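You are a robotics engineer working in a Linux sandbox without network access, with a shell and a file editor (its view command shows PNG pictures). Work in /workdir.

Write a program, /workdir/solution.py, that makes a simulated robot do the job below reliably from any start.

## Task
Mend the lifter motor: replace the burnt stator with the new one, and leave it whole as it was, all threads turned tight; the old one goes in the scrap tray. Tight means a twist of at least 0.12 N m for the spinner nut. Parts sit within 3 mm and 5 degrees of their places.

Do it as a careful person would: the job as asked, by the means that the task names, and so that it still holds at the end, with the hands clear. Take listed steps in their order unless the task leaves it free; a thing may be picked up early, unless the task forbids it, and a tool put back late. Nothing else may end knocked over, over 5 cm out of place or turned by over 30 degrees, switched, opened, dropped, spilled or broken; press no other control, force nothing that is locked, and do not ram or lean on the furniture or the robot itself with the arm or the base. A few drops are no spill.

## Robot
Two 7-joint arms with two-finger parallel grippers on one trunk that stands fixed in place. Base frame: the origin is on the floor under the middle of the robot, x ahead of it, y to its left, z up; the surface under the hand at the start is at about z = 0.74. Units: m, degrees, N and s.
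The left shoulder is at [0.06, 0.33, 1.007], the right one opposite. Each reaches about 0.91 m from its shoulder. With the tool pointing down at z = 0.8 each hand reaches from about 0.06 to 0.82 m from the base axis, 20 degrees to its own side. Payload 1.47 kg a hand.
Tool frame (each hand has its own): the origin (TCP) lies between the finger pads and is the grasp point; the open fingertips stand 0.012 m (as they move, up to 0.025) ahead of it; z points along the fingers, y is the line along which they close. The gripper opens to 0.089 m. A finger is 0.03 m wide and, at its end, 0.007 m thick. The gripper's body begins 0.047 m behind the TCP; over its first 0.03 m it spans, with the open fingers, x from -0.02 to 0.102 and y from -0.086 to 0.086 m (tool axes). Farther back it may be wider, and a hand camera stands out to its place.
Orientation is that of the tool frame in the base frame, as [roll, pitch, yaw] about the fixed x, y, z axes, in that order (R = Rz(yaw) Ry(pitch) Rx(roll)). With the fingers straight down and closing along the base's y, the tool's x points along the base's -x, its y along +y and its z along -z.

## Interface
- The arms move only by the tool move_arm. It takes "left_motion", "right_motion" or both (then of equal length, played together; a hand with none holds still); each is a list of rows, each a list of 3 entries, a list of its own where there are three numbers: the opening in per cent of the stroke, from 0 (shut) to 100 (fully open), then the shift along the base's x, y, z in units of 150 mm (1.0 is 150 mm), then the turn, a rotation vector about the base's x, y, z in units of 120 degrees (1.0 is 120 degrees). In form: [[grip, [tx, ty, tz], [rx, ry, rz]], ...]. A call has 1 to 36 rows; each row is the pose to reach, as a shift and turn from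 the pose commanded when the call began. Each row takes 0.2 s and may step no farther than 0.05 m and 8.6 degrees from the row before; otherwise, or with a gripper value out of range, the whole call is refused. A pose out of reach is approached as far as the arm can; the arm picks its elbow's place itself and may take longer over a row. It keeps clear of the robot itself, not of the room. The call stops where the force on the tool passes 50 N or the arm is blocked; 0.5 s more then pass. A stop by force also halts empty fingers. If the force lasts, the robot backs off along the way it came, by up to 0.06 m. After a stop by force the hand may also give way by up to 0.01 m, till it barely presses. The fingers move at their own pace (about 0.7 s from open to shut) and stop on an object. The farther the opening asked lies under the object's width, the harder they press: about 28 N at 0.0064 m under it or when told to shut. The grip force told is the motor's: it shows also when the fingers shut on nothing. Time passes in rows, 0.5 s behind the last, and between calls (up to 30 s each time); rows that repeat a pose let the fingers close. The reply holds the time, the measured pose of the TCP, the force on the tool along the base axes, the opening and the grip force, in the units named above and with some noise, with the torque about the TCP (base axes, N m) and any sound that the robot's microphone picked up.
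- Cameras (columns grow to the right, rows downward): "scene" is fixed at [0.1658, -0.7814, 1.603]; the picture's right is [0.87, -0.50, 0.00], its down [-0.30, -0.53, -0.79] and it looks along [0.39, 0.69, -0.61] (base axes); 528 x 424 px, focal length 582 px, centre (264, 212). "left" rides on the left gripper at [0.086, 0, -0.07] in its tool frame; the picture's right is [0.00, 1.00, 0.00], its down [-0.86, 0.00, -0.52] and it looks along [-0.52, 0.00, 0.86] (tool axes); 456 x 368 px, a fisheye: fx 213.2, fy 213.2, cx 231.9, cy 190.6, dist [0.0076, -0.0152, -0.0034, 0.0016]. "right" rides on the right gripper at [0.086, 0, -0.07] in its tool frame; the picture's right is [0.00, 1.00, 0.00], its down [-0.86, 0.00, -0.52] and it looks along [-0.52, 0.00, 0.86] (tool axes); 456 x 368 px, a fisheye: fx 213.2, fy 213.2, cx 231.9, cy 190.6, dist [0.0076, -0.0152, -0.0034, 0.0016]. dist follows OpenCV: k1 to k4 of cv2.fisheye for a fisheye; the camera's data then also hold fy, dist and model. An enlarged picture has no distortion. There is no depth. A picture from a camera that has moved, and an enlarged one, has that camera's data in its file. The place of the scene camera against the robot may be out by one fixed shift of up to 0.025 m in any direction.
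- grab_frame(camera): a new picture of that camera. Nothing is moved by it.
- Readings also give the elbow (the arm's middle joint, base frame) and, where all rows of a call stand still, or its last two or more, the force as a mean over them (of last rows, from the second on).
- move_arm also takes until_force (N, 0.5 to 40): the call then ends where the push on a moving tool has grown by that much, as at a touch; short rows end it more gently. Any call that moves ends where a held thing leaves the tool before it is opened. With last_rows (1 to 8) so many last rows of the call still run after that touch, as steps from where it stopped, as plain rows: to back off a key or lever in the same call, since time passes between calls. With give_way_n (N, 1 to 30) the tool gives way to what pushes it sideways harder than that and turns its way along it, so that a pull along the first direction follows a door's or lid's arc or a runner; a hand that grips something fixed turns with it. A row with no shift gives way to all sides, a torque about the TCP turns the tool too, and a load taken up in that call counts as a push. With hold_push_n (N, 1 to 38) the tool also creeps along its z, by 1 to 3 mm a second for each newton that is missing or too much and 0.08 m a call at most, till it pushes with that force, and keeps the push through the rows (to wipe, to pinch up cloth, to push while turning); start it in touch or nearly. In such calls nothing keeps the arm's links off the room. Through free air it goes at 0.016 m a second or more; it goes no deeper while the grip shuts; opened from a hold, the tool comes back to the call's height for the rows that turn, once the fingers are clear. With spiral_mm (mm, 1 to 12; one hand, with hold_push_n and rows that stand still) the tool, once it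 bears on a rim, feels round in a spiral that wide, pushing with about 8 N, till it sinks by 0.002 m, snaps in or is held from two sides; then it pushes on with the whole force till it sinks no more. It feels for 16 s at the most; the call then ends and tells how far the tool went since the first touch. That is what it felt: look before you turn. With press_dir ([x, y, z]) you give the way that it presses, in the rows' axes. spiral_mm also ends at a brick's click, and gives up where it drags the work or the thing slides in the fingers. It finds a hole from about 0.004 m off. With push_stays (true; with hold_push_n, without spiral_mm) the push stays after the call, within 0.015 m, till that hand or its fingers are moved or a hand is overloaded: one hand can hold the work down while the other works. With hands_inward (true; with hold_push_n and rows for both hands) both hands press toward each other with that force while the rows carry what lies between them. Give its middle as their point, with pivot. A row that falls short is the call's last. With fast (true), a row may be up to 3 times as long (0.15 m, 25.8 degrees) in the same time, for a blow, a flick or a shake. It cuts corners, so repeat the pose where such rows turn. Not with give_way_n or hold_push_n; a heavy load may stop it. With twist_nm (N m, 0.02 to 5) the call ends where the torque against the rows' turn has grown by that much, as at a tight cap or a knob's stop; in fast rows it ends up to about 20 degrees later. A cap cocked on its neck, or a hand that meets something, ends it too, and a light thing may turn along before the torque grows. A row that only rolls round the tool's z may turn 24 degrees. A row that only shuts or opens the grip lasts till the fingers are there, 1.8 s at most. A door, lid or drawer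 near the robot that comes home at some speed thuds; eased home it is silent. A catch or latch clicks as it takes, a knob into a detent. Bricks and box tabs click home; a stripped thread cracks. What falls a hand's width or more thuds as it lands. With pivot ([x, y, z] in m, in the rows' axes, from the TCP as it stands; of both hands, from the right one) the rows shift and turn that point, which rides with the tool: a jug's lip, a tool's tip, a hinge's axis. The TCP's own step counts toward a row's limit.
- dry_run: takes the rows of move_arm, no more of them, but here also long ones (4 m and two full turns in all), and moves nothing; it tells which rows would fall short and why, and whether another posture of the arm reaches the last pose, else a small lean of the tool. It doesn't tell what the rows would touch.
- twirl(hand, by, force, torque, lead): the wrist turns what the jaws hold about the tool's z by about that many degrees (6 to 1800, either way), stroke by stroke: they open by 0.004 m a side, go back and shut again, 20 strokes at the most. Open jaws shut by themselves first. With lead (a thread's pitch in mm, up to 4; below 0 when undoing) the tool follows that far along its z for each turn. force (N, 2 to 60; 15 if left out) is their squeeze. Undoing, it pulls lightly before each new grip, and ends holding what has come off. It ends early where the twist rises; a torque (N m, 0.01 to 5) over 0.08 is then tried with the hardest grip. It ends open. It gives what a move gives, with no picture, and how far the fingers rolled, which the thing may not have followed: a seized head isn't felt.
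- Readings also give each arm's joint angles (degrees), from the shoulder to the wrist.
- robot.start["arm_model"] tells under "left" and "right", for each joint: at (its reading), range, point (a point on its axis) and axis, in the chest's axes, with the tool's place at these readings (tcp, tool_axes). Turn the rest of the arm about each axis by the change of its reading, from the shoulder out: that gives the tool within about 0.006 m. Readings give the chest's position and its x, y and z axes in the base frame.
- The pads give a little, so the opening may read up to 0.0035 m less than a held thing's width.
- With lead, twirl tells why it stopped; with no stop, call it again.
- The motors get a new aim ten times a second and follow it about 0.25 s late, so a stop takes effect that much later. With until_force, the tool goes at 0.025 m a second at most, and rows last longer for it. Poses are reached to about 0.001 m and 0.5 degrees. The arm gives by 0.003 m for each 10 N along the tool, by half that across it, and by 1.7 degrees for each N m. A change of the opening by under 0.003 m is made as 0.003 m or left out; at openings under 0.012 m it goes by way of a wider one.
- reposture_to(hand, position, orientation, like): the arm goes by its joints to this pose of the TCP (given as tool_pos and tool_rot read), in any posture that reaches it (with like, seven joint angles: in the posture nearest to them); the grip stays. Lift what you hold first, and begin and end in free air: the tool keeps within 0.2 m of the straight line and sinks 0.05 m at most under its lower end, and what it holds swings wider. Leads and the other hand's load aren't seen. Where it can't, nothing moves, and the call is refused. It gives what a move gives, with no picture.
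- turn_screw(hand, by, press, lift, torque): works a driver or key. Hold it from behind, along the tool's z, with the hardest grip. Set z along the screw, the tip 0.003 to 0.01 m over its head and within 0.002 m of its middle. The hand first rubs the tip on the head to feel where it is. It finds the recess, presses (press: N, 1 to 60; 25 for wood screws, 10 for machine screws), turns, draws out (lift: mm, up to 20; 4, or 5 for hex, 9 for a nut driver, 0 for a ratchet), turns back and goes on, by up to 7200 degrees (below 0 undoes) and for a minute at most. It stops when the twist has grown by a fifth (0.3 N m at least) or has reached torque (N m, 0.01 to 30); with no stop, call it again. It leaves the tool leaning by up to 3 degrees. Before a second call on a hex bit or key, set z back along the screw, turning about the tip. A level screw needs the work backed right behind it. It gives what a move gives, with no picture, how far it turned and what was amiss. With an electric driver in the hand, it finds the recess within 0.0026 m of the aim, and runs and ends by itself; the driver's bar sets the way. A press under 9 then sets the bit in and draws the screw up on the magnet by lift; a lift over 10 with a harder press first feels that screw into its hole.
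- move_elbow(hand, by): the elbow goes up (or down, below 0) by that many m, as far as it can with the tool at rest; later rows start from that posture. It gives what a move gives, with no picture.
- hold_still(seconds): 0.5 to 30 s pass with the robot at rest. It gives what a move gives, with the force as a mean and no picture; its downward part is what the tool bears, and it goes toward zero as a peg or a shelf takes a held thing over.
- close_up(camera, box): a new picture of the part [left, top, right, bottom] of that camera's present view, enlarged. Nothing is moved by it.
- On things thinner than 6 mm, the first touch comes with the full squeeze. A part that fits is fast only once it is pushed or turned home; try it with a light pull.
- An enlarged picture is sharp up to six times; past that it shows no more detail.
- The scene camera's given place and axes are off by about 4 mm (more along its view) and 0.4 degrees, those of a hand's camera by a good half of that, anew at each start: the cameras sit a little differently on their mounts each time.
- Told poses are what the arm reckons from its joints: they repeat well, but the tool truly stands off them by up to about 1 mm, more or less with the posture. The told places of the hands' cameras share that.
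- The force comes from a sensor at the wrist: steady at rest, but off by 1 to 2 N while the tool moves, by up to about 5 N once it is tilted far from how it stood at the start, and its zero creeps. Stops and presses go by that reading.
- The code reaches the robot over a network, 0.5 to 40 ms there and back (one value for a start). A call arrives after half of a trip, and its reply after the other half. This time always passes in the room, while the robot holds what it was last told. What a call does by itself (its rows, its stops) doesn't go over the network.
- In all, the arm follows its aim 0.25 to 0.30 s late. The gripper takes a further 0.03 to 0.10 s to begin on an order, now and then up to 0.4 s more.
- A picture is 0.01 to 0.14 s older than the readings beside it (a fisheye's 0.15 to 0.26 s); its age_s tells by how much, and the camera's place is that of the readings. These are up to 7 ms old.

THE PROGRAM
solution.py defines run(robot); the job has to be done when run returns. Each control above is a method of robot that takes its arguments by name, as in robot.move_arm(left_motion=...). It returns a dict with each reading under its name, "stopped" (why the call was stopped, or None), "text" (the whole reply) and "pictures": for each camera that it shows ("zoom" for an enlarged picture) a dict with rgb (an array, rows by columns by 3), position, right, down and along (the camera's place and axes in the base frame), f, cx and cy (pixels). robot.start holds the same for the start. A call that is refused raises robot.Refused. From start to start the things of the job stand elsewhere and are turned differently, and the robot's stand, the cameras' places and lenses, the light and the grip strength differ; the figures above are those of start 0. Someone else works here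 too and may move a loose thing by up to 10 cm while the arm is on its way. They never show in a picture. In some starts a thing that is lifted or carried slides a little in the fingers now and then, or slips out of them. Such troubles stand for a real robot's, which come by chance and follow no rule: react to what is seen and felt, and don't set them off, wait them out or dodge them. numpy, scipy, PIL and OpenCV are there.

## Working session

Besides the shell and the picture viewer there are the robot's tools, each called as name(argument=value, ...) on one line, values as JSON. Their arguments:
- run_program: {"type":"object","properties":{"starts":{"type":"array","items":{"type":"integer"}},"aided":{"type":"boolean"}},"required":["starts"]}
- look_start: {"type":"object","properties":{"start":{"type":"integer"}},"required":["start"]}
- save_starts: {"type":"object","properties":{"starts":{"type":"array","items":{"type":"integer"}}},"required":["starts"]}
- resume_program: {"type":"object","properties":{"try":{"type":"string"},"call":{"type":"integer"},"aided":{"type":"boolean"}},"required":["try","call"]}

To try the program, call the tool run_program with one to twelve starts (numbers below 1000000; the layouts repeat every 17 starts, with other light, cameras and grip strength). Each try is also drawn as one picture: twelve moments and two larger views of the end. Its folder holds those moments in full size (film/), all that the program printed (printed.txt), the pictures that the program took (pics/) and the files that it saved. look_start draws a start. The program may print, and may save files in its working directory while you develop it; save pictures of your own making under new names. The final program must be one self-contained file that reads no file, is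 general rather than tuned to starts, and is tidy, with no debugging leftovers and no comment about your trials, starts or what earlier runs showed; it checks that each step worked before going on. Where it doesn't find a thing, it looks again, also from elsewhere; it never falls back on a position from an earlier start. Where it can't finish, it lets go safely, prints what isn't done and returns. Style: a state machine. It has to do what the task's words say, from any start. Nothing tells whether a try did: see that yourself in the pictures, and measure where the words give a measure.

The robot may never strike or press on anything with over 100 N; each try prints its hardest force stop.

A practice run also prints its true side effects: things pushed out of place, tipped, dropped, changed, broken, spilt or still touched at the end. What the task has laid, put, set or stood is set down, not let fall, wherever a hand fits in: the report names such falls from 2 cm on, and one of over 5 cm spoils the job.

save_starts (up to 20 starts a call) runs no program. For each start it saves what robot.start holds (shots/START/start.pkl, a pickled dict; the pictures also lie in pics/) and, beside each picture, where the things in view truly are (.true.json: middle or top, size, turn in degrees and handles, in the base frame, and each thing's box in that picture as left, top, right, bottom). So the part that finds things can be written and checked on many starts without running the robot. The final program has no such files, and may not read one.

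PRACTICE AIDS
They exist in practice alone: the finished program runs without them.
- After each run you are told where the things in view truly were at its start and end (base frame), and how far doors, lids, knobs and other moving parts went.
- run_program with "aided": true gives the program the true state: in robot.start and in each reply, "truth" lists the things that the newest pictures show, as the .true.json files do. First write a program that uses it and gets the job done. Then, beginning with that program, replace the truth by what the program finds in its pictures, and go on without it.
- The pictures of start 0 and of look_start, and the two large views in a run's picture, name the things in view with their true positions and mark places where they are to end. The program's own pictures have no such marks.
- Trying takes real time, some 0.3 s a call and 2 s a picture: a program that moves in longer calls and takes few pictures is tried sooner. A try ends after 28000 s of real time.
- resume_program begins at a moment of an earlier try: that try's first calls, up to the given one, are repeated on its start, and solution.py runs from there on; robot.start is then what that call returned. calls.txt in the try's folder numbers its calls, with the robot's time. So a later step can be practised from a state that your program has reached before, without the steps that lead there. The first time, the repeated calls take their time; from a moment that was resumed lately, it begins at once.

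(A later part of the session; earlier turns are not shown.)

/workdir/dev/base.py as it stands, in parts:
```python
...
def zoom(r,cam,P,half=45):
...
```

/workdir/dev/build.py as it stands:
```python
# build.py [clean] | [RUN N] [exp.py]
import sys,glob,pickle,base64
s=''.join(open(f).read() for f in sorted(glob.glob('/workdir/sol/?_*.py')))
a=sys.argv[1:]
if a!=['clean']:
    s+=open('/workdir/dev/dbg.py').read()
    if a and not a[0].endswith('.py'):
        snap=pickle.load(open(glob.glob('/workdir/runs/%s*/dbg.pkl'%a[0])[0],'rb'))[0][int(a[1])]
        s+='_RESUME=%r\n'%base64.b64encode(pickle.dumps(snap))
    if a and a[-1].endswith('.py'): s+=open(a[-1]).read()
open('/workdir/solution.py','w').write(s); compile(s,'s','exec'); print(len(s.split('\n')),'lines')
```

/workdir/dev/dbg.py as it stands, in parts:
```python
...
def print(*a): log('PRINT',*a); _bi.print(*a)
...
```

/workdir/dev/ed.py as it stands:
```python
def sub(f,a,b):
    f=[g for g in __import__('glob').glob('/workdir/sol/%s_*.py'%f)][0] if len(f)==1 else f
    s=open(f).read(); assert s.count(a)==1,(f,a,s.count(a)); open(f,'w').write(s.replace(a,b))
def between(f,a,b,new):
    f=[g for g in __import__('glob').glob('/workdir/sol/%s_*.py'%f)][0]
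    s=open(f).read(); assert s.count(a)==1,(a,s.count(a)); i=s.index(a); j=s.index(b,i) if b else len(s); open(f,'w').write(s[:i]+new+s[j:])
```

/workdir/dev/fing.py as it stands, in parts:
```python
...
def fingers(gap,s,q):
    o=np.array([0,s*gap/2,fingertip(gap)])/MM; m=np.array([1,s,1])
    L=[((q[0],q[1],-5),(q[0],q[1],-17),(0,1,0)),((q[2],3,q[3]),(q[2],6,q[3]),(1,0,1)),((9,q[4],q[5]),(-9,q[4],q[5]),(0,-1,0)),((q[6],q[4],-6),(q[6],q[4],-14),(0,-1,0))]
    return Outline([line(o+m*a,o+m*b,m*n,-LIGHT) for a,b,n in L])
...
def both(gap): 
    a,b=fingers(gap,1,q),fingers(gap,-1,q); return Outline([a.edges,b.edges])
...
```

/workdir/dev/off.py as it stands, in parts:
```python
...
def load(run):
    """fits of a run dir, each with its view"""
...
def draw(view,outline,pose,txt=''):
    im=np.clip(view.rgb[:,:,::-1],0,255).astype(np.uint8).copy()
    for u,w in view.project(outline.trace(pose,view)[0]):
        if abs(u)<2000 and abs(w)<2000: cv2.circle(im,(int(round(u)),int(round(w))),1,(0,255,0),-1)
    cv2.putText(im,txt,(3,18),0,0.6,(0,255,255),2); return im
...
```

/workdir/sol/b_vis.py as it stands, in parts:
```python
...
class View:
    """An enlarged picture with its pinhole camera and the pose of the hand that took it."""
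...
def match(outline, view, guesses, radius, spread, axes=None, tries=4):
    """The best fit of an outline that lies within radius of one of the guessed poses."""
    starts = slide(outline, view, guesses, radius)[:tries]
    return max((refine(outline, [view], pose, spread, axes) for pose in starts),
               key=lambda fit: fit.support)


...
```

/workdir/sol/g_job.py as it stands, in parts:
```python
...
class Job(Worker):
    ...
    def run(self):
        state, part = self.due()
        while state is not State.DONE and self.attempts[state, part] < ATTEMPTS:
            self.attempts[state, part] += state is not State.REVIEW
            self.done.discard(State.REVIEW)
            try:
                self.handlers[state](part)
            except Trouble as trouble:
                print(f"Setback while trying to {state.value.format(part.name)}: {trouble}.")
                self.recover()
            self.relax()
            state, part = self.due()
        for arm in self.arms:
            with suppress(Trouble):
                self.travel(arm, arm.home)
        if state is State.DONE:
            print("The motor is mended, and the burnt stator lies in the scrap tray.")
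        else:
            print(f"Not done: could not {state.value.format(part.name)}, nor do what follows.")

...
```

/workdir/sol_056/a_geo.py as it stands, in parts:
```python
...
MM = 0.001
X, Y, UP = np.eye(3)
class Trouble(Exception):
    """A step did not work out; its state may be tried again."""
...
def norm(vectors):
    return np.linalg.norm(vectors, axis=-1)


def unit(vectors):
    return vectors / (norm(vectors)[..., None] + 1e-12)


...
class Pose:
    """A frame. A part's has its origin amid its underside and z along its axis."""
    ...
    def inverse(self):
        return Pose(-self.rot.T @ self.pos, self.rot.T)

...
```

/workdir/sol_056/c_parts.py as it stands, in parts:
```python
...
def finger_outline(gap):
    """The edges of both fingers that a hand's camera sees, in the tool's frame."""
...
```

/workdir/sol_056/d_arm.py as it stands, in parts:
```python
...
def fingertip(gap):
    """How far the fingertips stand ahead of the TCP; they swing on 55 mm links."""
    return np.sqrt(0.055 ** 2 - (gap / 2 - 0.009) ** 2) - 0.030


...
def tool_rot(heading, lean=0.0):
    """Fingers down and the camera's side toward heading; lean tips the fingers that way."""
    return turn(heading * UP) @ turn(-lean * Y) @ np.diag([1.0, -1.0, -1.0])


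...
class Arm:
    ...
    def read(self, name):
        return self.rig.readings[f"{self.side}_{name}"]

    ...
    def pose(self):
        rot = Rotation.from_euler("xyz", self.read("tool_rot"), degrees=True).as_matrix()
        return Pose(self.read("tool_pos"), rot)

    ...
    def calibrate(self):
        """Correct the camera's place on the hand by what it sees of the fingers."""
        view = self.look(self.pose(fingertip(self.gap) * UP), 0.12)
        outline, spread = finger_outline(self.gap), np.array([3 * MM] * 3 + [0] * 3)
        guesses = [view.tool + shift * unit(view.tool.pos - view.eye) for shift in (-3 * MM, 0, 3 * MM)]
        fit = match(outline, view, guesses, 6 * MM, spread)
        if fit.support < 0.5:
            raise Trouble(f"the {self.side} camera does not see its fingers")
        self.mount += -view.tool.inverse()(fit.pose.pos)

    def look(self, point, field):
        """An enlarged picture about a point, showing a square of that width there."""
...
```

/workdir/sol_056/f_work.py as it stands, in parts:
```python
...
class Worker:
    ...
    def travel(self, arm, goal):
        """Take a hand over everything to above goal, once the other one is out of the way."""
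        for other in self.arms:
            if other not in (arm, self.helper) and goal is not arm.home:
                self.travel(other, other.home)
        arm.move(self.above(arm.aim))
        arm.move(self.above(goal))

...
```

```bash
cd /workdir && cat > dev/t_cal.py <<'E'
exec(open('/workdir/dev/off.py').read())
import sys
def views(d):
    zs=sorted(glob.glob(d+'/pics/*zoom.png'))[:2]
    for side,fn in zip(('left','right'),zs):
        p=json.load(open(fn[:-3]+'json')); p['rgb']=cv2.imread(fn)[:,:,::-1]
        eye=np.array(p['position']); rot=tool_rot(0,15)
        tool=Pose(eye-rot@np.array([0.086,0,-0.07]),rot)
        yield side,View(p,eye,tool)
def cal(view,shifts,radius,tries=4,sp=3):
    outline, spread = finger_outline(0.0888), np.array([sp * MM] * 3 + [0] * 3)
    guesses = [view.tool + shift*MM * unit(view.tool.pos - view.eye) for shift in shifts]
    return match(outline, view, guesses, radius*MM, spread,tries=tries)
if __name__=='__main__':
  ims=[]
  for d in sorted(glob.glob('runs/059*')):
    for side,v in views(d):
        a=cal(v,(-3,0,3),6); b=cal(v,(-9,-6,-3,0,3,6,9),12,7)
        print(d[5:],side,'%.2f'%a.support,np.round(-v.tool.inverse()(a.pose.pos)*1000,1),'%.2f'%b.support,np.round(-v.tool.inverse()(b.pose.pos)*1000,1))
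        if '807' in d: ims+= [draw(v,finger_outline(0.0888),a.pose),draw(v,finger_outline(0.0888),b.pose)]
  cv2.imwrite('m.png',np.vstack([np.hstack(ims[:2]),np.hstack(ims[2:])]))
E
python dev/t_cal.py
```

```text
059_start800 left 0.83 [-0.3  1.   1.7] 0.83 [-0.3  1.   1.7]
059_start800 right 0.85 [ 1.4  0.1 -3.6] 0.85 [ 1.4  0.1 -3.6]
059_start801 left 0.89 [3.  1.9 0.9] 0.89 [3.  1.9 0.9]
059_start801 right 0.91 [-0.7  0.6  2.1] 0.91 [-0.7  0.6  2.1]
059_start802 left 0.93 [ 1.2 -1.9 -2.8] 0.93 [ 1.2 -1.9 -2.8]
059_start802 right 0.89 [ 0.2 -1.1  2.2] 0.89 [ 0.2 -1.1  2.2]
059_start803 left 1.00 [-2.6 -1.5  4.2] 1.00 [-2.6 -1.5  4.2]
059_start803 right 1.00 [ 1.1 -0.4 -0.7] 1.00 [ 1.1 -0.4 -0.6]
059_start804 left 0.94 [ 2.3 -1.7 -3.4] 0.94 [ 2.3 -1.7 -3.4]
059_start804 right 0.91 [-2.4  0.9  2.3] 0.91 [-2.4  0.9  2.3]
059_start805 left 1.00 [-0.8  2.3  0.2] 1.00 [-0.8  2.3  0.2]
059_start805 right 1.00 [ 0.9 -0.4 -2.6] 0.97 [ 0.9 -0.3 -2.8]
059_start806 left 0.93 [ 0.1  0.4 -1. ] 0.93 [ 0.1  0.4 -1. ]
059_start806 right 0.96 [ 0.5 -0.9 -4.7] 0.96 [ 0.5 -0.9 -4.7]
059_start807 left 1.00 [-2.5  2.1 -1.7] 1.00 [-2.5  2.1 -1.7]
059_start807 right 0.52 [-1.9 -2.3  3.5] 1.00 [-5.4  0.1  7.2]
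059_start808 left 1.00 [-0.3 -2.5  1.9] 1.00 [-0.3 -2.5  1.9]
059_start808 right 1.00 [-0.4  0.9 -2.3] 1.00 [-0.4  0.9 -2.3]
059_start809 left 0.96 [ 2.1 -0.4 -5.8] 0.96 [ 2.1 -0.4 -5.8]
059_start809 right 0.80 [ 4.2  1.6 -1.7] 0.81 [ 4.1  1.6 -1.7]
059_start810 left 0.94 [-0.8 -0.5 -0.5] 0.93 [-0.8 -0.5 -0.5]
059_start810 right 1.00 [-1.4 -1.1  3.5] 1.00 [-1.4 -1.1  3.5]
059_start811 left 1.00 [-0.3 -1.7  0.6] 1.00 [-0.3 -1.8  0.6]
059_start811 right 1.00 [-0.1 -1.6 -1. ] 1.00 [-0.1 -1.6 -1. ]
```

View /workdir/m.png

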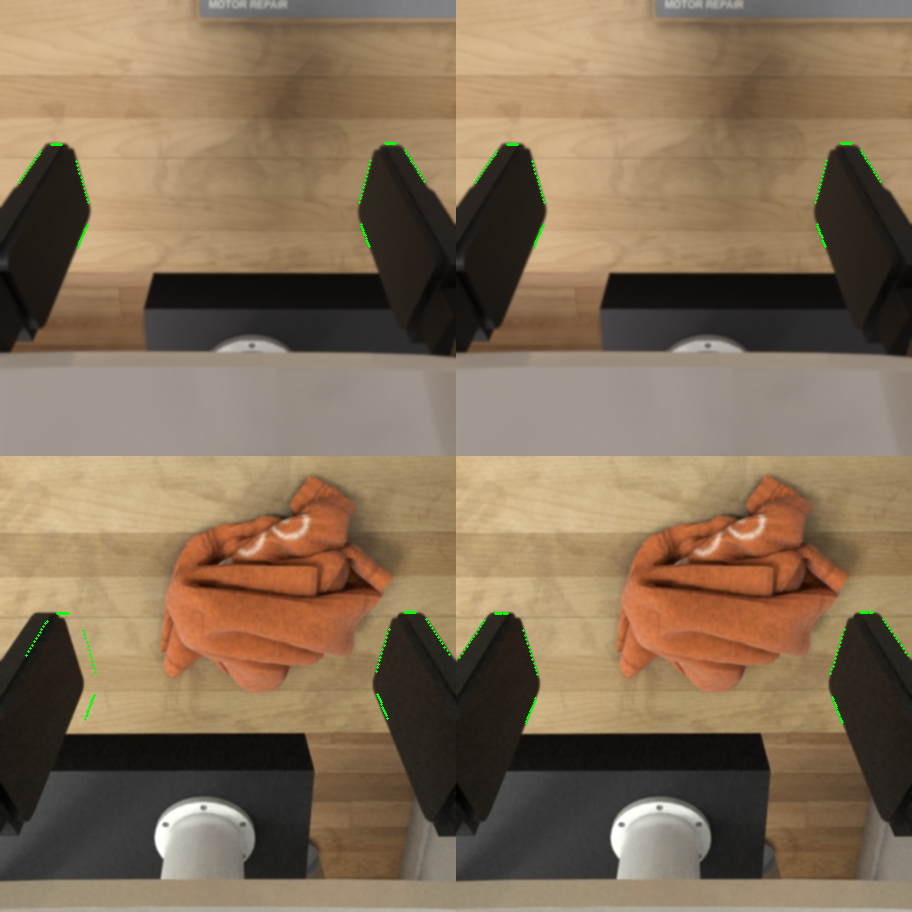

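```bash
cd /workdir && cat > dev/t_cal2.py <<'E'
__name__='x'
exec(open('/workdir/dev/t_cal.py').read())
import time
R=[];seen=set()
for d in sorted(glob.glob('runs/0[2-5]*'),reverse=True):
    s=d.split('start')[1]
    try:
        c=[l.split()[-1] for l in open(d+'/calls.txt')][:6]
    except Exception: continue
    if s in seen or c!=['move_arm','move_arm','close_up']*2 or len(glob.glob(d+'/pics/*zoom.png'))<2: continue
    vs=list(views(d))
    if abs(vs[0][1].eye[1]-0.36)>0.005 or abs(vs[1][1].eye[1]+0.36)>0.005: continue
    seen.add(s)
    for side,v in vs:
        a=cal(v,(-3,0,3),6); t=time.time(); b=cal(v,range(-15,16,3),12,11,5); t=time.time()-t
        sa,sb=(-v.tool.inverse()(f.pose.pos)*1000 for f in (a,b))
        R.append((a.support,b.support,*sb,norm(sa-sb),t))
        if norm(sa-sb)>0.35 or b.support<0.78: print(d,side,'%.2f %.2f'%(a.support,b.support),sa.round(1),sb.round(1))
R=np.array(R); print(len(R)); print(R.mean(0),R.std(0),R.min(0),R.max(0),sep='\n')
E
python dev/t_cal2.py; grep -n "def travel" -A40 sol/*.py | cut -d- -f3- | head -70; grep -n "def find_motor" -A48 sol/*.py | cut -d- -f3-
```

```text
runs/059_start807 right 0.52 1.00 [-1.9 -2.3  3.5] [-5.4  0.1  7.1]
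runs/054_start606 right 0.65 1.00 [ 0.8 -2.2  2. ] [-2.9  0.2  5.9]
runs/049_start409 right 0.61 0.86 [ 1.8  2.3 -5.5] [ 3.3  1.4 -7.3]
runs/038_start307 left 0.73 0.73 [-2.   1.1 -0.6] [-2.   1.1 -0.6]
runs/038_start302 left 0.48 0.95 [ 1.3  0.7 -4.1] [ 3.8  2.4 -7.2]
runs/027_start114 left 0.88 0.78 [ 0.6 -2.4 -1.3] [ 0.6 -2.5 -0.8]
246
[ 0.9439  0.9505 -0.0057 -0.0069 -0.5257  0.0907  0.1148]
[0.0748 0.0562 1.7913 1.3631 2.5535 0.6025 0.0318]
[ 0.4792  0.7292 -5.3639 -3.9234 -7.4896  0.0003  0.09  ]
[1.     1.     4.6754 4.8449 7.1402 5.8347 0.2295]
sol/f_work.py:45:    def travel(self, arm, goal):
        """Take a hand over everything to above goal, once the other one is out of the way."""
        for other in self.arms:
            if other not in (arm, self.helper) and goal is not arm.home:
                self.travel(other, other.home)
        arm.move(self.above(arm.aim))
        arm.move(self.above(goal))

    def lower(self, arm, goal):
        """Come down to goal, where nothing should be."""
        if arm.feel(goal, 6, step=4 * MM):
            raise Trouble(f"the {arm.side} hand was stopped on its way down")

    # --- looking

    def hover(self, point, height, arm=None):
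        """Bring a camera to look down on a point; tells its arm."""
        arm = arm or self.nearest(point)
        heading = arm.outward(point)
        vantage = Pose(point + height * (UP - 0.57 * toward(heading)), tool_rot(heading, 25))
        vantage += max(0.4 - (vantage.pos - arm.shoulder) @ toward(heading), 0.0) * toward(heading)
        while arm.slack(self.above(vantage)) < 0.02:
            vantage += -0.01 * toward(heading)
        arm.opening = STROKE
        self.travel(arm, vantage)
        return arm

    def overlook(self, point, arm=None):
        """A wide view of the table about a point."""
        return self.hover(point, 0.23, arm).look(point, 0.45)

    def approach_motor(self):
        """Bring a hand over the motor, which its camera then sees aslant; tells its arm."""
        seat = self.bench.seat(NUT)
        arm = self.nearest(seat.pos)
        arm.opening = STROKE
        self.travel(arm, Pose(seat.pos + 0.05 * UP, tool_rot(arm.outward(seat.pos))))
        return arm

    def balance_colours(self, arm):
        """Take the camera's colour cast from the grey board."""
sol/f_work.py:195:    def find_motor(self):
        """Search for the bell; the board under it and the boom's dark end give the motor's yaw."""
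        for point in WORK_AREA(SEARCH_POINTS):
            arm = self.nearest(point)
            for rough in patches(self.overlook(point), BELL, point[2] + 0.045)[:3]:
                guesses = variants(BELL, Pose(rough.pos - 0.015 * UP))
                spread = np.array([0.003, 0.003, 0.004, 0, 0, 8])
                bell = match(BELL_OUTLINE, arm.look(rough.pos, 0.11), guesses, 0.028, spread)
                if bell.support < 0.3:
                    continue
                seat = bell.pose.raised(-BELL.seat).pos
                view = self.overlook(seat + BOARD_TOP * UP)
                guesses = [Pose(seat, turn(yaw * UP)) for yaw in range(0, 180, 6)]
                board = match(BOARD_OUTLINE, view, guesses, 0.008, np.array([0.003] * 3 + [0, 0, 8]))
                if board.support > 0.25:
                    ends = [Pose(seat, turn(flip * UP) @ board.pose.rot) for flip in (0, 180)]
                    dark = ring(0.008, 0.0)[None] + 0.125 * Y
                    self.bench.motor = max(ends, key=lambda end: view.shows(SOOT, end(dark)).sum())
                    return
        raise Trouble("the motor is nowhere to be seen")

    def measure_motor(self, arm):
        """Measure the motor's axis by the best mark that it now shows."""
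        bench = self.bench
        part = next((part for part in (BELL, NEW, BURNT) if part in bench.mounted), None)
        outline, guesses = POST_OUTLINE, [bench.motor]
        if part:
            outline, guesses = part.outline, variants(part, bench.seat(part))
        view = arm.look(bench.motor.pos + 0.015 * UP, 0.075)
        spread = np.array([0.003, 0.003, 0.003, 1, 1, 8 if part is BELL else 0])
        pose, support = match(outline, view, guesses, 0.012, spread)
        if support < 0.3:
            raise Trouble("the motor is not where it was")
        bench.motor = Pose(pose.raised(-part.seat if part else 0.0).pos, bench.motor.rot)
        if part:
            bench.yaws[part] = (pose if part is BELL else teeth(view, pose)).yaw - bench.motor.yaw

    def measure_seat(self, arm, part):
        """See whether a part is on the motor's axis: on its seat, or stuck above it."""
        bench = self.bench
        bench.forget(part)
        seat = bench.motor @ Pose(part.seat * UP, turn(bench.yaws[part] * UP))
        view = arm.look(seat.raised(part.height / 2 + 0.003).pos, np.hypot(part.width, part.height) + 0.03)
        spread = np.array([0.0003, 0.0003, 0.003, 0, 0, 8 if part is BELL else 0])
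        pose, support = max((refine(part.outline, [view], guess.raised(rise), spread)
                             for guess in variants(part, seat) for rise in np.arange(0, 13, 1.5) * MM),
                            key=lambda fit: fit.support)
        rise = pose.pos[2] - seat.pos[2]
        if support < 0.42 or rise < -0.0025:
```

```bash
cd /workdir && python - <<'E'
exec(open('dev/ed.py').read())
sub('d','''        """Correct the camera's place on the hand by what it sees of the fingers."""
        view = self.look(self.pose(fingertip(self.gap) * UP), 0.12)
        outline, spread = finger_outline(self.gap), np.array([3 * MM] * 3 + [0] * 3)
        guesses = [view.tool + shift * unit(view.tool.pos - view.eye) for shift in (-3 * MM, 0, 3 * MM)]
        fit = match(outline, view, guesses, 6 * MM, spread)
        if fit.support < 0.5:
            raise Trouble(f"the {self.side} camera does not see its fingers")
        self.mount += -view.tool.inverse()(fit.pose.pos)
''','''        """Correct the camera's place on the hand by the fingers; tells whether it sees them both."""
        view = self.look(self.pose(fingertip(self.gap) * UP), 0.12)
        outline, spread = finger_outline(self.gap), np.array([3 * MM] * 3 + [0] * 3)
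        guesses = [view.tool + shift * MM * unit(view.tool.pos - view.eye) for shift in range(-15, 16, 3)]
        fit = match(outline, view, guesses, 12 * MM, spread, tries=len(guesses))
        if fit.support < 0.7:
            return False
        self.mount += -view.tool.inverse()(fit.pose.pos)
        return True
''')
sub('g','''            self.travel(arm, arm.home)
            arm.calibrate()
''','''            self.calibrate(arm)
''')
sub('f','''    def hover(self, point, height, arm=None):''','''    def calibrate(self, arm):
        """Show a camera its fingers, against one background after another."""
        for pose in (arm.home, arm.home + 0.06 * X, arm.home + 0.12 * X):
            self.travel(arm, pose)
            if arm.calibrate():
                return
        raise Trouble(f"the {arm.side} camera does not see its fingers")

    def hover(self, point, height, arm=None):''')
E
grep -n "calibrate" dev/dbg.py sol/*.py; grep -n "def above" -A6 sol/*.py; python dev/build.py; cat dev/dbg.py | head -80
```

```text
sol/d_arm.py:196:    def calibrate(self):
sol/f_work.py:60:    def calibrate(self, arm):
sol/f_work.py:64:            if arm.calibrate():
sol/g_job.py:145:            self.calibrate(arm)
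sol/e_bench.py:154:    def above(self, pose):
sol/e_bench.py-155-        """A tool pose, raised to where the fingers and their load pass over everything."""
sol/e_bench.py-156-        level = max(obstacle.top.pos[2] for obstacle in self.things()) + 0.043
sol/e_bench.py-157-        return pose + max(level - pose.pos[2], 0.0) * UP
sol/e_bench.py-158-
sol/e_bench.py-159-    def cost(self, arm, tool, skin, blocks):
sol/e_bench.py-160-        """How awkward a tool pose is; infinite if it is out of reach or without room."""
--
sol/f_work.py:42:    def above(self, pose):
sol/f_work.py-43-        return self.bench.above(pose) if self.bench.motor else pose
sol/f_work.py-44-
sol/f_work.py-45-    def travel(self, arm, goal):
sol/f_work.py-46-        """Take a hand over everything to above goal, once the other one is out of the way."""
sol/f_work.py-47-        for other in self.arms:
sol/f_work.py-48-            if other not in (arm, self.helper) and goal is not arm.home:
1990 lines


# ---- DEV ONLY
import pickle as _pk, base64 as _b64, sys as _sys, traceback as _tb, builtins as _bi
np.set_printoptions(precision=4,suppress=True,linewidth=200)
_log=open('log.txt','w'); _N=[0]; _T={}; _FITS=[]; _SNAP={}
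def log(*a): _log.write(' '.join(map(str,a))+'\n'); _log.flush()
def print(*a): log('PRINT',*a); _bi.print(*a)
_PARTS={p.name:p for p in OLD_BUILD+[NEW,TRAY]}
_TN={'spinner nut':'spinner nut','washer':'propeller washer','propeller':'lifter propeller','bell':'motor bell','burnt stator':'burnt stator','new stator':'new stator','scrap tray':'scrap tray'}
_ON={id(p.outline):p.name for p in _PARTS.values()}; _ON[id(POST_OUTLINE)]='post'; _ON[id(BOARD_OUTLINE)]='board'
_call=Rig.call
def _c(self,control,**kw):
    _N[0]+=1
    try: rep=_call(self,control,**kw)
    except Trouble as e: log(_N[0],'REFUSED',e); raise
    t=rep.get('truth')
    for o in (t['things'] if isinstance(t,dict) else t or []):
        if 'centre' in o: _T[o['name']]=o
    if control=='close_up': _c.pic=rep['pictures']['zoom']; return rep
    h=kw.get('hand') or ('left' if 'left_motion' in kw else 'right')
    if h+'_tool_pos' in rep:
        extra=[l[:150] for l in rep['text'].split('\n') if not l.startswith(('left','right','chest','time','stopped'))]
        f=_sys._getframe(1); names=[]
        while f and len(names)<3:
            if f.f_code.co_name not in('<module>','play','<genexpr>','_h','run'): names.append(f.f_code.co_name)
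            f=f.f_back
        log(' ',_N[0],'<'.join(names),h[0].upper(),len(kw.get(h+'_motion',[])),rep[h+'_tool_pos'],rep[h+'_tool_rot'],'J7',rep[h+'_joint angles'][6],'E%.2f'%rep[h+'_elbow'][2],'F',rep.get(h+'_mean force',rep[h+'_wrist_force']),'g',rep[h+'_finger_gap'],{k:v for k,v in kw.items() if 'motion' not in k and k!='hand'} or '',('STOP '+rep['stopped'][:(60 if 'as much as was asked' in rep['stopped'] else 300)]) if rep['stopped'] else '',extra or '')
    return rep
Rig.call=_c
_R=[]; _L=['']
_refine=refine
def refine(*a,**k): f=_refine(*a,**k); _R.append(f); return f
_likeliest=likeliest
def likeliest(fits,m): f=_likeliest(fits,m); _L[0]=(_L[0]+' ')*(m>0.1)+'/'.join('%.2f%s'%(g.support,'*'*(g is f)) for g in fits); return f
def _err(part,p):
    o=_T.get(_TN[part.name]); return 'err %s tt %s'%(np.round((p.raised(part.height/2).pos-o['centre'])/MM,1),o['tilt']) if o else ''
_match=match
def match(outline,view,guesses,*a,**k):
    fit=_match(outline,view,guesses,*a,**k); nm=_ON.get(id(outline),'finger'); p=fit.pose; s=''
    if nm in _PARTS and _TN[nm] in _T:
        o=_T[_TN[nm]]; s='err %s true tilt %s yaw %s'%(np.round((p.raised(_PARTS[nm].height/2).pos-o['centre'])/MM,1),o['tilt'],o['yaw'])
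    log(' ',_N[0],'FIT',_sys._getframe(1).f_code.co_name,nm,'%.2f'%fit.support,p.pos,'tilt %.1f yaw %.1f'%(p.tilt,p.yaw),'moved',np.round((p.pos-guesses[0].pos)/MM,1),s)
    im=np.clip(view.rgb[:,:,::-1],0,255).astype(np.uint8).copy()
    for u,w in view.project(outline.trace(p,view)[0]):
        if abs(u)<2000 and abs(w)<2000: cv2.circle(im,(int(round(u)),int(round(w))),1,(0,255,0),-1)
    cv2.putText(im,'%d %s %.2f'%(_N[0],nm,fit.support),(3,18),0,0.65,(0,255,255),2)
    if not _FITS or _FITS[-1]['n']!=_N[0] or fit.support>_FITS[-1]['sup']: cv2.imwrite('fit_%03d.jpg'%_N[0],im); _FITS[:]=[f for f in _FITS if f['n']!=_N[0]]; _FITS.append(dict(sup=fit.support,pic=dict(_c.pic,rgb=cv2.imencode('.png',np.asarray(_c.pic['rgb']))[1]),guess=(guesses[0].pos,guesses[0].rot),n=_N[0],name=nm,eye=view.eye,tool=(view.tool.pos,view.tool.rot),pose=(p.pos,p.rot),truth=dict(_T),by=_sys._getframe(1).f_code.co_name))
    return fit
def _dump(j):
    b=j.bench; P=lambda p:(p.pos,p.rot)
    return dict(motor=b.motor and P(b.motor),mounted=[p.name for p in b.mounted],loose={p.name:P(v) for p,v in b.loose.items()},yaws={p.name:v for p,v in b.yaws.items()},done=[s.name for s in j.done],
        arms=[dict(posture=a.posture,mount=P(a.mount),told=a.told_mounts,balance=a.balance,opening=a.opening,aim=P(a.aim),lens={k:(v if k!='rgb' else np.zeros(v.shape[:2]+(0,))) for k,v in a.lens.items()}) for a in j.arms],
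        start={k:j.rig.robot.start[k] for k in('arm_model','chest position','chest axes')},n=_N[0],slack=b.slackness,py=j.propeller_yaw,heard=j.rig.heard)
def run(robot):
    S=_pk.loads(_b64.b64decode(_RESUME)) if _RESUME else None
    if S:
        robot.start.update(S['start']); robot.start['pictures']={s:a['lens'] for s,a in zip(('left','right'),S['arms'])}; _N[0]=S['n']
    j=Job(robot)
    if S:
        b=j.bench; b.motor=Pose(*S['motor']); b.mounted=[_PARTS[n] for n in S['mounted']]; b.loose={_PARTS[n]:Pose(*v) for n,v in S['loose'].items()}
        b.yaws={_PARTS[n]:v for n,v in S['yaws'].items()}; b.slackness=S['slack']; j.done={State[n] for n in S['done']}; j.propeller_yaw=S.get('py',90.0); j.rig.heard=S.get('heard','')
        for a,d in zip(j.arms,S['arms']): a.posture=d.get('posture',[93.6,-26.3,-68.6,117.8,-25.5,74.0,0.0]); a.mount=Pose(*d['mount']); a.told_mounts=d['told']; a.opening=d['opening']; a.balance=d.get('balance',a.balance); a.aim=Pose(*d['aim'])
    def wrapped(state,fn):
        def _h(part):
            _SNAP[_N[0]]=_dump(j); log('STATE' if state is not State.REVIEW else ' state',_N[0],state.name,part.name,'t',j.rig.readings['time'])
            return fn(part)
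        return _h
    _ms=j.measure_seat
    def ms(arm,part):
        _R.clear(); r=_ms(arm,part); f=max(_R,key=lambda f:f.support)
        log(' ',_N[0],'SEAT',part.name,r,'mounted' if part in j.bench.mounted else 'not','%.2f rise %.1f yaw %.1f'%(f.support,(f.pose.pos[2]-j.bench.motor.pos[2]-part.seat)/MM,j.bench.yaws[part]),'true',_T.get(_TN[part.name],{}).get('foot_top_z')); return r
    j.measure_seat=ms
    _iv=j.inverted
    def iv(arm,part,pose):
        _R.clear(); r=_iv(arm,part,pose)
        if _R: log(' ',_N[0],'BEVEL',part.name,'%.2f'%_R[-1].support,'true tilt',_T.get(_TN[part.name],{}).get('tilt'))
        return r
    j.inverted=iv
    _rg=Bench.righting
```

View /workdir/runs/059_start810/film.png

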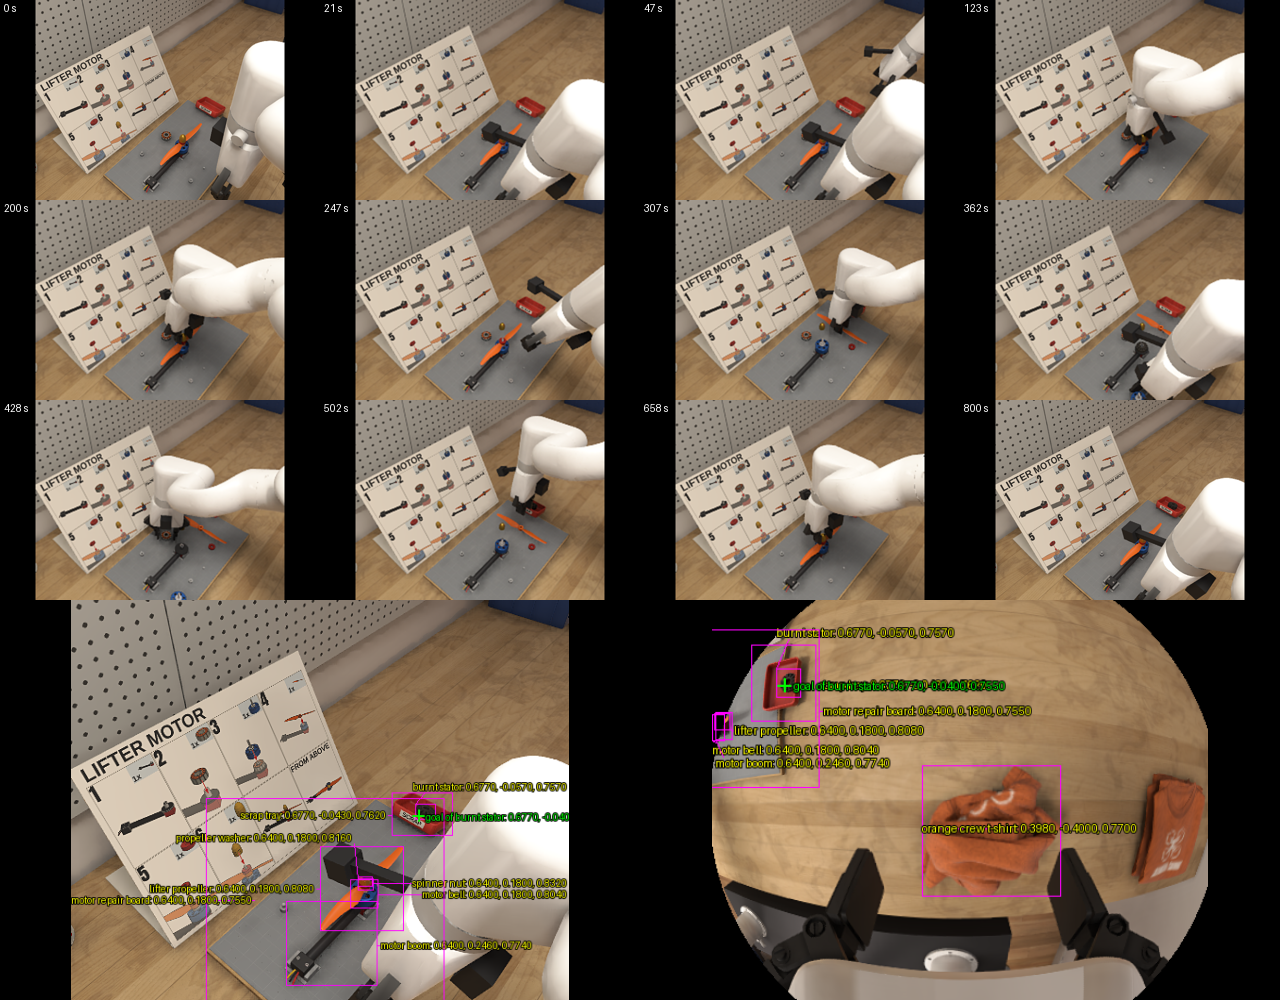

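run_program(starts=[807,802,808])

```text
start 807: the program ran to its end; ended at 798 s after 309 calls; force stops 0; side effects: none; picture: runs/060_start807/film.png
truly, at the start (base frame, m): new stator middle [0.605, 0.034, 0.761], turned -66.0 degrees; lifter propeller middle [0.64, 0.18, 0.808], turned -90.0 degrees; propeller washer middle [0.64, 0.18, 0.816], turned -90.0 degrees; motor bell middle [0.64, 0.18, 0.804], turned -90.0 degrees; spinner nut middle [0.64, 0.18, 0.832], turned -90.0 degrees; scrap tray top [0.713, 0.096, 0.758], turned 170.0 degrees; motor boom middle [0.64, 0.246, 0.774], turned -90.0 degrees; motor repair board middle [0.64, 0.18, 0.755], turned -90.0 degrees; scrap tray middle [0.713, 0.096, 0.766], turned 170.0 degrees
truly, at the end (base frame, m): new stator middle [0.64, 0.179, 0.785], turned -61.0 degrees; lifter propeller middle [0.64, 0.179, 0.808], turned -90.0 degrees; propeller washer middle [0.64, 0.179, 0.816], turned -82.0 degrees; motor bell middle [0.64, 0.18, 0.804], turned -90.0 degrees; spinner nut middle [0.64, 0.18, 0.832], turned -148.0 degrees; burnt stator middle [0.713, 0.096, 0.765], turned -175.0 degrees; scrap tray top [0.713, 0.096, 0.758], turned 170.0 degrees; orange crew t-shirt middle [0.398, -0.4, 0.77], its own corners (two of the hem, then the upper outer ends) [[0.321, -0.379, 0.742], [0.387, -0.429, 0.745], [0.386, -0.486, 0.741], [0.343, -0.311, 0.741]], the middle of its top edge [0.497, -0.425, 0.749], 18% lying open; motor boom middle [0.64, 0.245, 0.774], turned -90.0 degrees; motor repair board middle [0.64, 0.18, 0.755], turned -90.0 degrees; scrap tray middle [0.713, 0.096, 0.766], turned 170.0 degrees
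Setback while trying to lay the burnt stator in the scrap tray: the left arm stopped in row 5 (left hand): the held thing left the tool; the commanded pose is now the measured one.
The motor is mended, and the burnt stator lies in the scrap tray.

start 802: the program ran to its end; ended at 786 s after 285 calls; force stops 0; side effects: none; picture: runs/060_start802/film.png
truly, at the start (base frame, m): new stator middle [0.682, -0.035, 0.761], turned -144.0 degrees; lifter propeller middle [0.69, 0.08, 0.808], turned -90.0 degrees; propeller washer middle [0.69, 0.08, 0.816], turned -90.0 degrees; motor bell middle [0.69, 0.08, 0.804], turned -90.0 degrees; spinner nut middle [0.69, 0.08, 0.832], turned -90.0 degrees; scrap tray top [0.773, -0.114, 0.758], turned 12.0 degrees; motor repair board middle [0.69, 0.08, 0.755], turned -90.0 degrees; scrap tray middle [0.773, -0.114, 0.766], turned 12.0 degrees; motor boom middle [0.69, 0.145, 0.774], turned -90.0 degrees
truly, at the end (base frame, m): new stator middle [0.691, 0.08, 0.785], turned -149.0 degrees; lifter propeller middle [0.691, 0.08, 0.808], turned -90.0 degrees; propeller washer middle [0.691, 0.08, 0.816], turned -83.0 degrees; motor bell middle [0.69, 0.08, 0.804], turned -90.0 degrees; spinner nut middle [0.69, 0.08, 0.832], turned -77.0 degrees; burnt stator middle [0.774, -0.113, 0.765], turned -33.0 degrees; scrap tray top [0.773, -0.114, 0.758], turned 12.0 degrees; orange crew t-shirt middle [0.448, -0.5, 0.77], its own corners (two of the hem, then the upper outer ends) [[0.371, -0.479, 0.742], [0.437, -0.529, 0.745], [0.436, -0.586, 0.741], [0.393, -0.411, 0.741]], the middle of its top edge [0.547, -0.525, 0.749], 18% lying open; motor boom middle [0.69, 0.145, 0.774], turned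 -90.0 degrees; motor repair board middle [0.691, 0.08, 0.755], turned -90.0 degrees; video plug middle [0.504, 0.708, 0.746], turned 90.0 degrees
The motor is mended, and the burnt stator lies in the scrap tray.

start 808: the program ran to its end; ended at 821 s after 318 calls; force stops 0; side effects: none; picture: runs/060_start808/film.png
truly, at the start (base frame, m): new stator middle [0.689, -0.152, 0.747], turned 95.0 degrees; lifter propeller middle [0.64, 0.08, 0.808], turned -90.0 degrees; propeller washer middle [0.64, 0.08, 0.816], turned -90.0 degrees; motor bell middle [0.64, 0.08, 0.804], turned -90.0 degrees; spinner nut middle [0.64, 0.08, 0.832], turned -90.0 degrees; scrap tray top [0.728, 0.124, 0.758], turned 179.0 degrees; motor boom middle [0.64, 0.146, 0.774], turned -90.0 degrees; motor repair board middle [0.64, 0.08, 0.755], turned -90.0 degrees; scrap tray middle [0.728, 0.124, 0.766], turned 179.0 degrees; orange crew t-shirt middle [0.399, -0.5, 0.77], its own corners (two of the hem, then the upper outer ends) [[0.321, -0.479, 0.742], [0.387, -0.529, 0.745], [0.386, -0.586, 0.741], [0.343, -0.411, 0.741]], the middle of its top edge [0.497, -0.525, 0.749], 18% lying open
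truly, at the end (base frame, m): new stator middle [0.64, 0.081, 0.785], turned 29.0 degrees; lifter propeller middle [0.64, 0.08, 0.808], turned -89.0 degrees; propeller washer middle [0.64, 0.08, 0.816], turned -98.0 degrees; motor bell middle [0.64, 0.08, 0.804], turned -92.0 degrees; spinner nut middle [0.64, 0.08, 0.832], turned -89.0 degrees; burnt stator middle [0.728, 0.123, 0.765], turned -166.0 degrees; scrap tray top [0.728, 0.124, 0.758], turned 179.0 degrees; orange crew t-shirt middle [0.399, -0.5, 0.77], its own corners (two of the hem, then the upper outer ends) [[0.321, -0.479, 0.742], [0.387, -0.529, 0.745], [0.386, -0.586, 0.741], [0.343, -0.411, 0.741]], the middle of its top edge [0.497, -0.525, 0.749], 18% lying open; motor boom middle [0.64, 0.146, 0.774], turned -90.0 degrees; motor repair board middle [0.64, 0.08, 0.755], turned -90.0 degrees; scrap tray middle [0.728, 0.124, 0.766], turned 179.0 degrees; video plug middle [0.453, 0.708, 0.746], turned 90.0 degrees
Setback while trying to fit the propeller: the fingers did not get hold of the propeller.
The motor is mended, and the burnt stator lies in the scrap tray.
```

```bash
cd /workdir && n=$(grep -n "did not get hold" runs/060_start808/log.txt | head -1 | cut -d: -f1); sed -n "$((n-22)),$((n+22))p" runs/060_start808/log.txt | cut -c1-230; grep -n "def grasp" -A32 sol/f_work.py; grep -n "def reach" -A36 sol/f_work.py
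```

```text
  184 FIT measure_motor bell 0.85 [0.64   0.0806 0.7811] tilt 0.1 yaw -0.6 moved [ 0.1 -0.5  1.1] 
  185 move<snap<_run_code L 4 [0.64, 0.0809, 0.8586] [179.5, 0.1, -23.3] J7 -5.3 E1.21 F [0.11, -0.01, 0.02] g 0.0226   
  186 feel<snap<_run_code L 22 [0.6402, 0.0803, 0.8247] [179.5, 0.1, -23.4] J7 -6.4 E1.20 F [-0.5, 0.0, 1.1] g 0.0226 {'until_force': 4} STOP stopped in row 17 (left hand): the force on the tool changed 
  187 press<snap<_run_code L 8 [0.6424, 0.0805, 0.8225] [179.4, -0.3, -23.2] J7 -6.4 E1.19 F [-8.33, 3.95, 21.49] g 0.0238 {'hold_push_n': 26}  ['heard: snap']
  188 press<snap<_run_code L 8 [0.6414, 0.0803, 0.8236] [179.4, -0.1, -23.2] J7 -6.3 E1.20 F [-0.55, 0.7, 9.34] g 0.0226 {'hold_push_n': 1} STOP stopped in row 5 (left hand): the held thing left the tool; the commanded pose is now
  PLAN washer (0.0, 'left', 'head', -15, 'lean', 0, 'off', 0, 'turn', 0.0)
  PLAN spinner nut (0.3, 'left', 'head', -30, 'lean', 0, 'off', 0, 'turn', 0.0)
 state 188 REVIEW propeller t 481.1
  189 move<travel<hover L 5 [0.6416, 0.0803, 0.8705] [179.4, -0.3, -23.2] J7 -5.6 E1.21 F [-0.12, 0.18, 0.13] g 0.0889   
  190 move<travel<hover L 8 [0.5191, 0.132, 0.9836] [-179.9, -25.4, -23.3] J7 4.0 E1.30 F [-0.39, 0.22, 0.2] g 0.0889   
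  PLAN washer (0.0, 'left', 'head', -15, 'lean', 0, 'off', 0, 'turn', 0.0)
  PLAN spinner nut (0.3, 'left', 'head', -30, 'lean', 0, 'off', 0, 'turn', 0.0)
  PLAN propeller (2.8, 'right', 'head', 0, 'lean', 0, 'off', 0, 'turn', 0.0)
STATE 191 FIT propeller t 485.7
  PLAN propeller (16.0, 'left', 'head', 0, 'lean', 0, 'off', 0, 'turn', 0.0)
  192 move<travel<reach L 10 [0.6392, -0.019, 0.8698] [-180.0, -0.4, -0.1] J7 27.8 E1.17 F [0.27, -0.11, -0.04] g 0.0277   
  193 FIT <genexpr> propeller 0.92 [ 0.6395 -0.0196  0.7536] tilt 0.3 yaw -180.0 moved [ 0.4 -0.5  0.7] 
  195 move<reach<take L 4 [0.6396, -0.0199, 0.8698] [-180.0, -0.4, -0.1] J7 27.9 E1.17 F [0.15, 0.13, 0.05] g 0.0277   
  196 feel<lower<reach L 18 [0.6399, -0.0196, 0.8115] [-180.0, -0.4, -0.1] J7 27.6 E1.15 F [0.04, -0.08, 0.07] g 0.0277 {'until_force': 6}  
  197 FIT <genexpr> propeller 0.86 [ 0.6398 -0.0197  0.754 ] tilt 0.7 yaw 179.9 moved [-0.  -0.1 -0.1] 
  199 feel<reach<take L 15 [0.6405, -0.0195, 0.7817] [-180.0, -0.4, -0.1] J7 27.5 E1.14 F [0.04, 0.03, 0.16] g 0.0277 {'until_force': 4}  
  200 grip<grasp<take L 4 [0.6405, -0.0195, 0.7817] [-180.0, -0.4, -0.1] J7 27.5 E1.14 F [0.06, 0.03, 0.13] g 0.0   
PRINT Setback while trying to fit the propeller: the fingers did not get hold of the propeller.
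  201 move<recover<_run_code L 6 [0.6405, -0.0195, 0.87] [-180.0, -0.4, -0.1] J7 28.1 E1.16 F [-0.08, 0.09, 0.35] g 0.0   
  PLAN washer (0.0, 'left', 'head', -15, 'lean', 0, 'off', 0, 'turn', 0.0)
  PLAN spinner nut (0.3, 'left', 'head', -30, 'lean', 0, 'off', 0, 'turn', 0.0)
 state 201 REVIEW propeller t 502.1
  202 move<travel<hover L 10 [0.5195, 0.1325, 0.9841] [-180.0, -25.2, -23.3] J7 3.8 E1.30 F [-0.37, 0.28, 0.2] g 0.0889   
  204 move<travel<approach_motor L 8 [0.6402, 0.0805, 0.8757] [-180.0, -0.1, -23.2] J7 -5.0 E1.21 F [0.36, -0.12, -0.1] g 0.0889   
  205 SEAT propeller False not 0.19 rise 2.2 yaw 88.6 true None
  206 move<travel<hover L 8 [0.5193, 0.1327, 0.9838] [179.8, -25.2, -23.2] J7 3.5 E1.30 F [-0.32, 0.26, 0.25] g 0.0889   
  208 move<travel<travel L 9 [0.4798, 0.3596, 1.0002] [-180.0, -15.4, -0.2] J7 5.7 E1.29 F [-0.16, 0.31, 0.03] g 0.0889   
  209 move<travel<hover R 11 [0.5946, -0.1268, 0.8695] [179.8, -24.8, 20.9] J7 -1.9 E1.28 F [-0.24, 0.95, -0.49] g 0.0889   
  210 FIT <genexpr> propeller 0.79 [ 0.6478 -0.1066  0.7551] tilt 6.7 yaw 180.0 moved [-0.7  0.7  0.9] 
  210 FIT <genexpr> propeller 0.83 [ 0.6468 -0.1063  0.7564] tilt 13.3 yaw -178.9 moved [-1.7 -0.5 -0.5] 
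  210 FIT <genexpr> propeller 0.81 [ 0.646  -0.1064  0.7585] tilt 17.5 yaw 179.8 moved [-2.5 -2.  -0.9] 
  FOUND propeller [ 0.649  -0.1069  0.7541] tilt 0 0.79*/0.79*/0.77/0.83 was None 
  PLAN washer (0.0, 'left', 'head', -15, 'lean', 0, 'off', 0, 'turn', 0.0)
  PLAN spinner nut (0.3, 'left', 'head', -30, 'lean', 0, 'off', 0, 'turn', 0.0)
  PLAN propeller (2.3, 'right', 'head', -2, 'lean', 0, 'off', 0, 'turn', 0.0)
STATE 211 FIT propeller t 515.2
  PLAN propeller (26.1, 'left', 'head', -2, 'lean', 15, 'off', -5, 'turn', 0.0)
  212 move<travel<travel R 11 [0.4797, -0.3596, 0.9995] [-180.0, -15.2, 0.3] J7 0.4 E1.30 F [-0.67, 0.43, -0.47] g 0.0889   
  213 move<travel<reach L 16 [0.646, -0.1065, 0.8697] [-179.9, -15.0, -2.4] J7 38.5 E1.15 F [0.17, -0.21, -0.1] g 0.0285   
  214 FIT <genexpr> propeller 0.92 [ 0.6483 -0.1067  0.7532] tilt 0.7 yaw 177.5 moved [-0.7  0.1 -0.9] 
336:    def grasp(self, part, plan):
337-        """Shut the fingers on a part."""
338-        arm = plan.arm
339-        arm.grip(0.0)
340-        if not arm.holds(part.width):
341-            self.bench.loose.pop(part, None)
342-            raise Trouble(f"the fingers did not get hold of the {part.name}")
343-        return Hold(arm, part, plan.grip.inverse(), plan.stance)
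344-
345-    def snagged(self, arm, part):
346-        """Whether the motor hangs on a gripped part; it is then let down again."""
347-        if not arm.holds(part.width) or arm.load - self.tare < 1.2:
348-            return False
349-        arm.feel(arm.aim + -0.03 * UP, 4)
350-        return True
351-
352-    def lift(self, hold):
353-        """Lift a gripped part clear of where it was."""
354-        arm, part = hold[:2]
355-        mounted = part in self.bench.mounted
356-        clear = self.above(arm.aim)
357-        self.bench.forget(part)
358-        self.hold = hold
359-        if mounted:
360-            arm.feel(arm.aim + 0.008 * UP, 8, step=4 * MM)
361-            if self.snagged(arm, part):
362-                self.hold = None
363-                raise Trouble(f"the motor came up with the {part.name}")
364-        self.check_hold()
365-        arm.move(clear, step=0.008 if mounted else 0.04)
366-        self.check_hold()
367-
368-    def choose(self, part, arms, styles):
317:    def reach(self, part, plan):
318-        """Bring the open fingers to both sides of a part."""
319-        arm = plan.arm
320-        tool = self.bench.pose(part) @ plan.grip
321-        self.bench.missed[part].append(heading_of(tool.rot))
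322-        arm.opening = part.width + FINGER_PLAY
323-        self.travel(arm, tool + 0.035 * UP)
324-        self.tare = arm.load
325-        tool = self.aim_at(part, plan)
326-        way = unit(UP - tool.rot[2, 1] * tool.rot[:, 1])
327-        arm.move(tool + way * (arm.aim.pos[2] - tool.pos[2]) / way[2])
328-        if part in self.bench.loose and self.bench.in_view(part, tool(arm.mount.pos) + 0.03 * way):
329-            self.lower(arm, tool + 0.03 * way)
330-            tool = self.aim_at(part, plan)
331-            arm.move(tool + 0.03 * way)
332-        if arm.feel(tool, 4, step=2.5 * MM) and (arm.pose.pos - tool.pos) @ way > 2.5 * MM:
333-            raise Trouble(f"the fingers did not get down beside the {part.name}")
334-        self.bench.missed[part].clear()
335-
336-    def grasp(self, part, plan):
337-        """Shut the fingers on a part."""
338-        arm = plan.arm
339-        arm.grip(0.0)
340-        if not arm.holds(part.width):
341-            self.bench.loose.pop(part, None)
342-            raise Trouble(f"the fingers did not get hold of the {part.name}")
343-        return Hold(arm, part, plan.grip.inverse(), plan.stance)
344-
345-    def snagged(self, arm, part):
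346-        """Whether the motor hangs on a gripped part; it is then let down again."""
347-        if not arm.holds(part.width) or arm.load - self.tare < 1.2:
348-            return False
349-        arm.feel(arm.aim + -0.03 * UP, 4)
350-        return True
351-
352-    def lift(self, hold):
353-        """Lift a gripped part clear of where it was."""
```

```bash
cd /workdir && python dev/build.py clean && rm -rf sol_061 && cp -r sol sol_061 && awk 'length>115' solution.py | wc -l
```

```text
1889 lines
0
```

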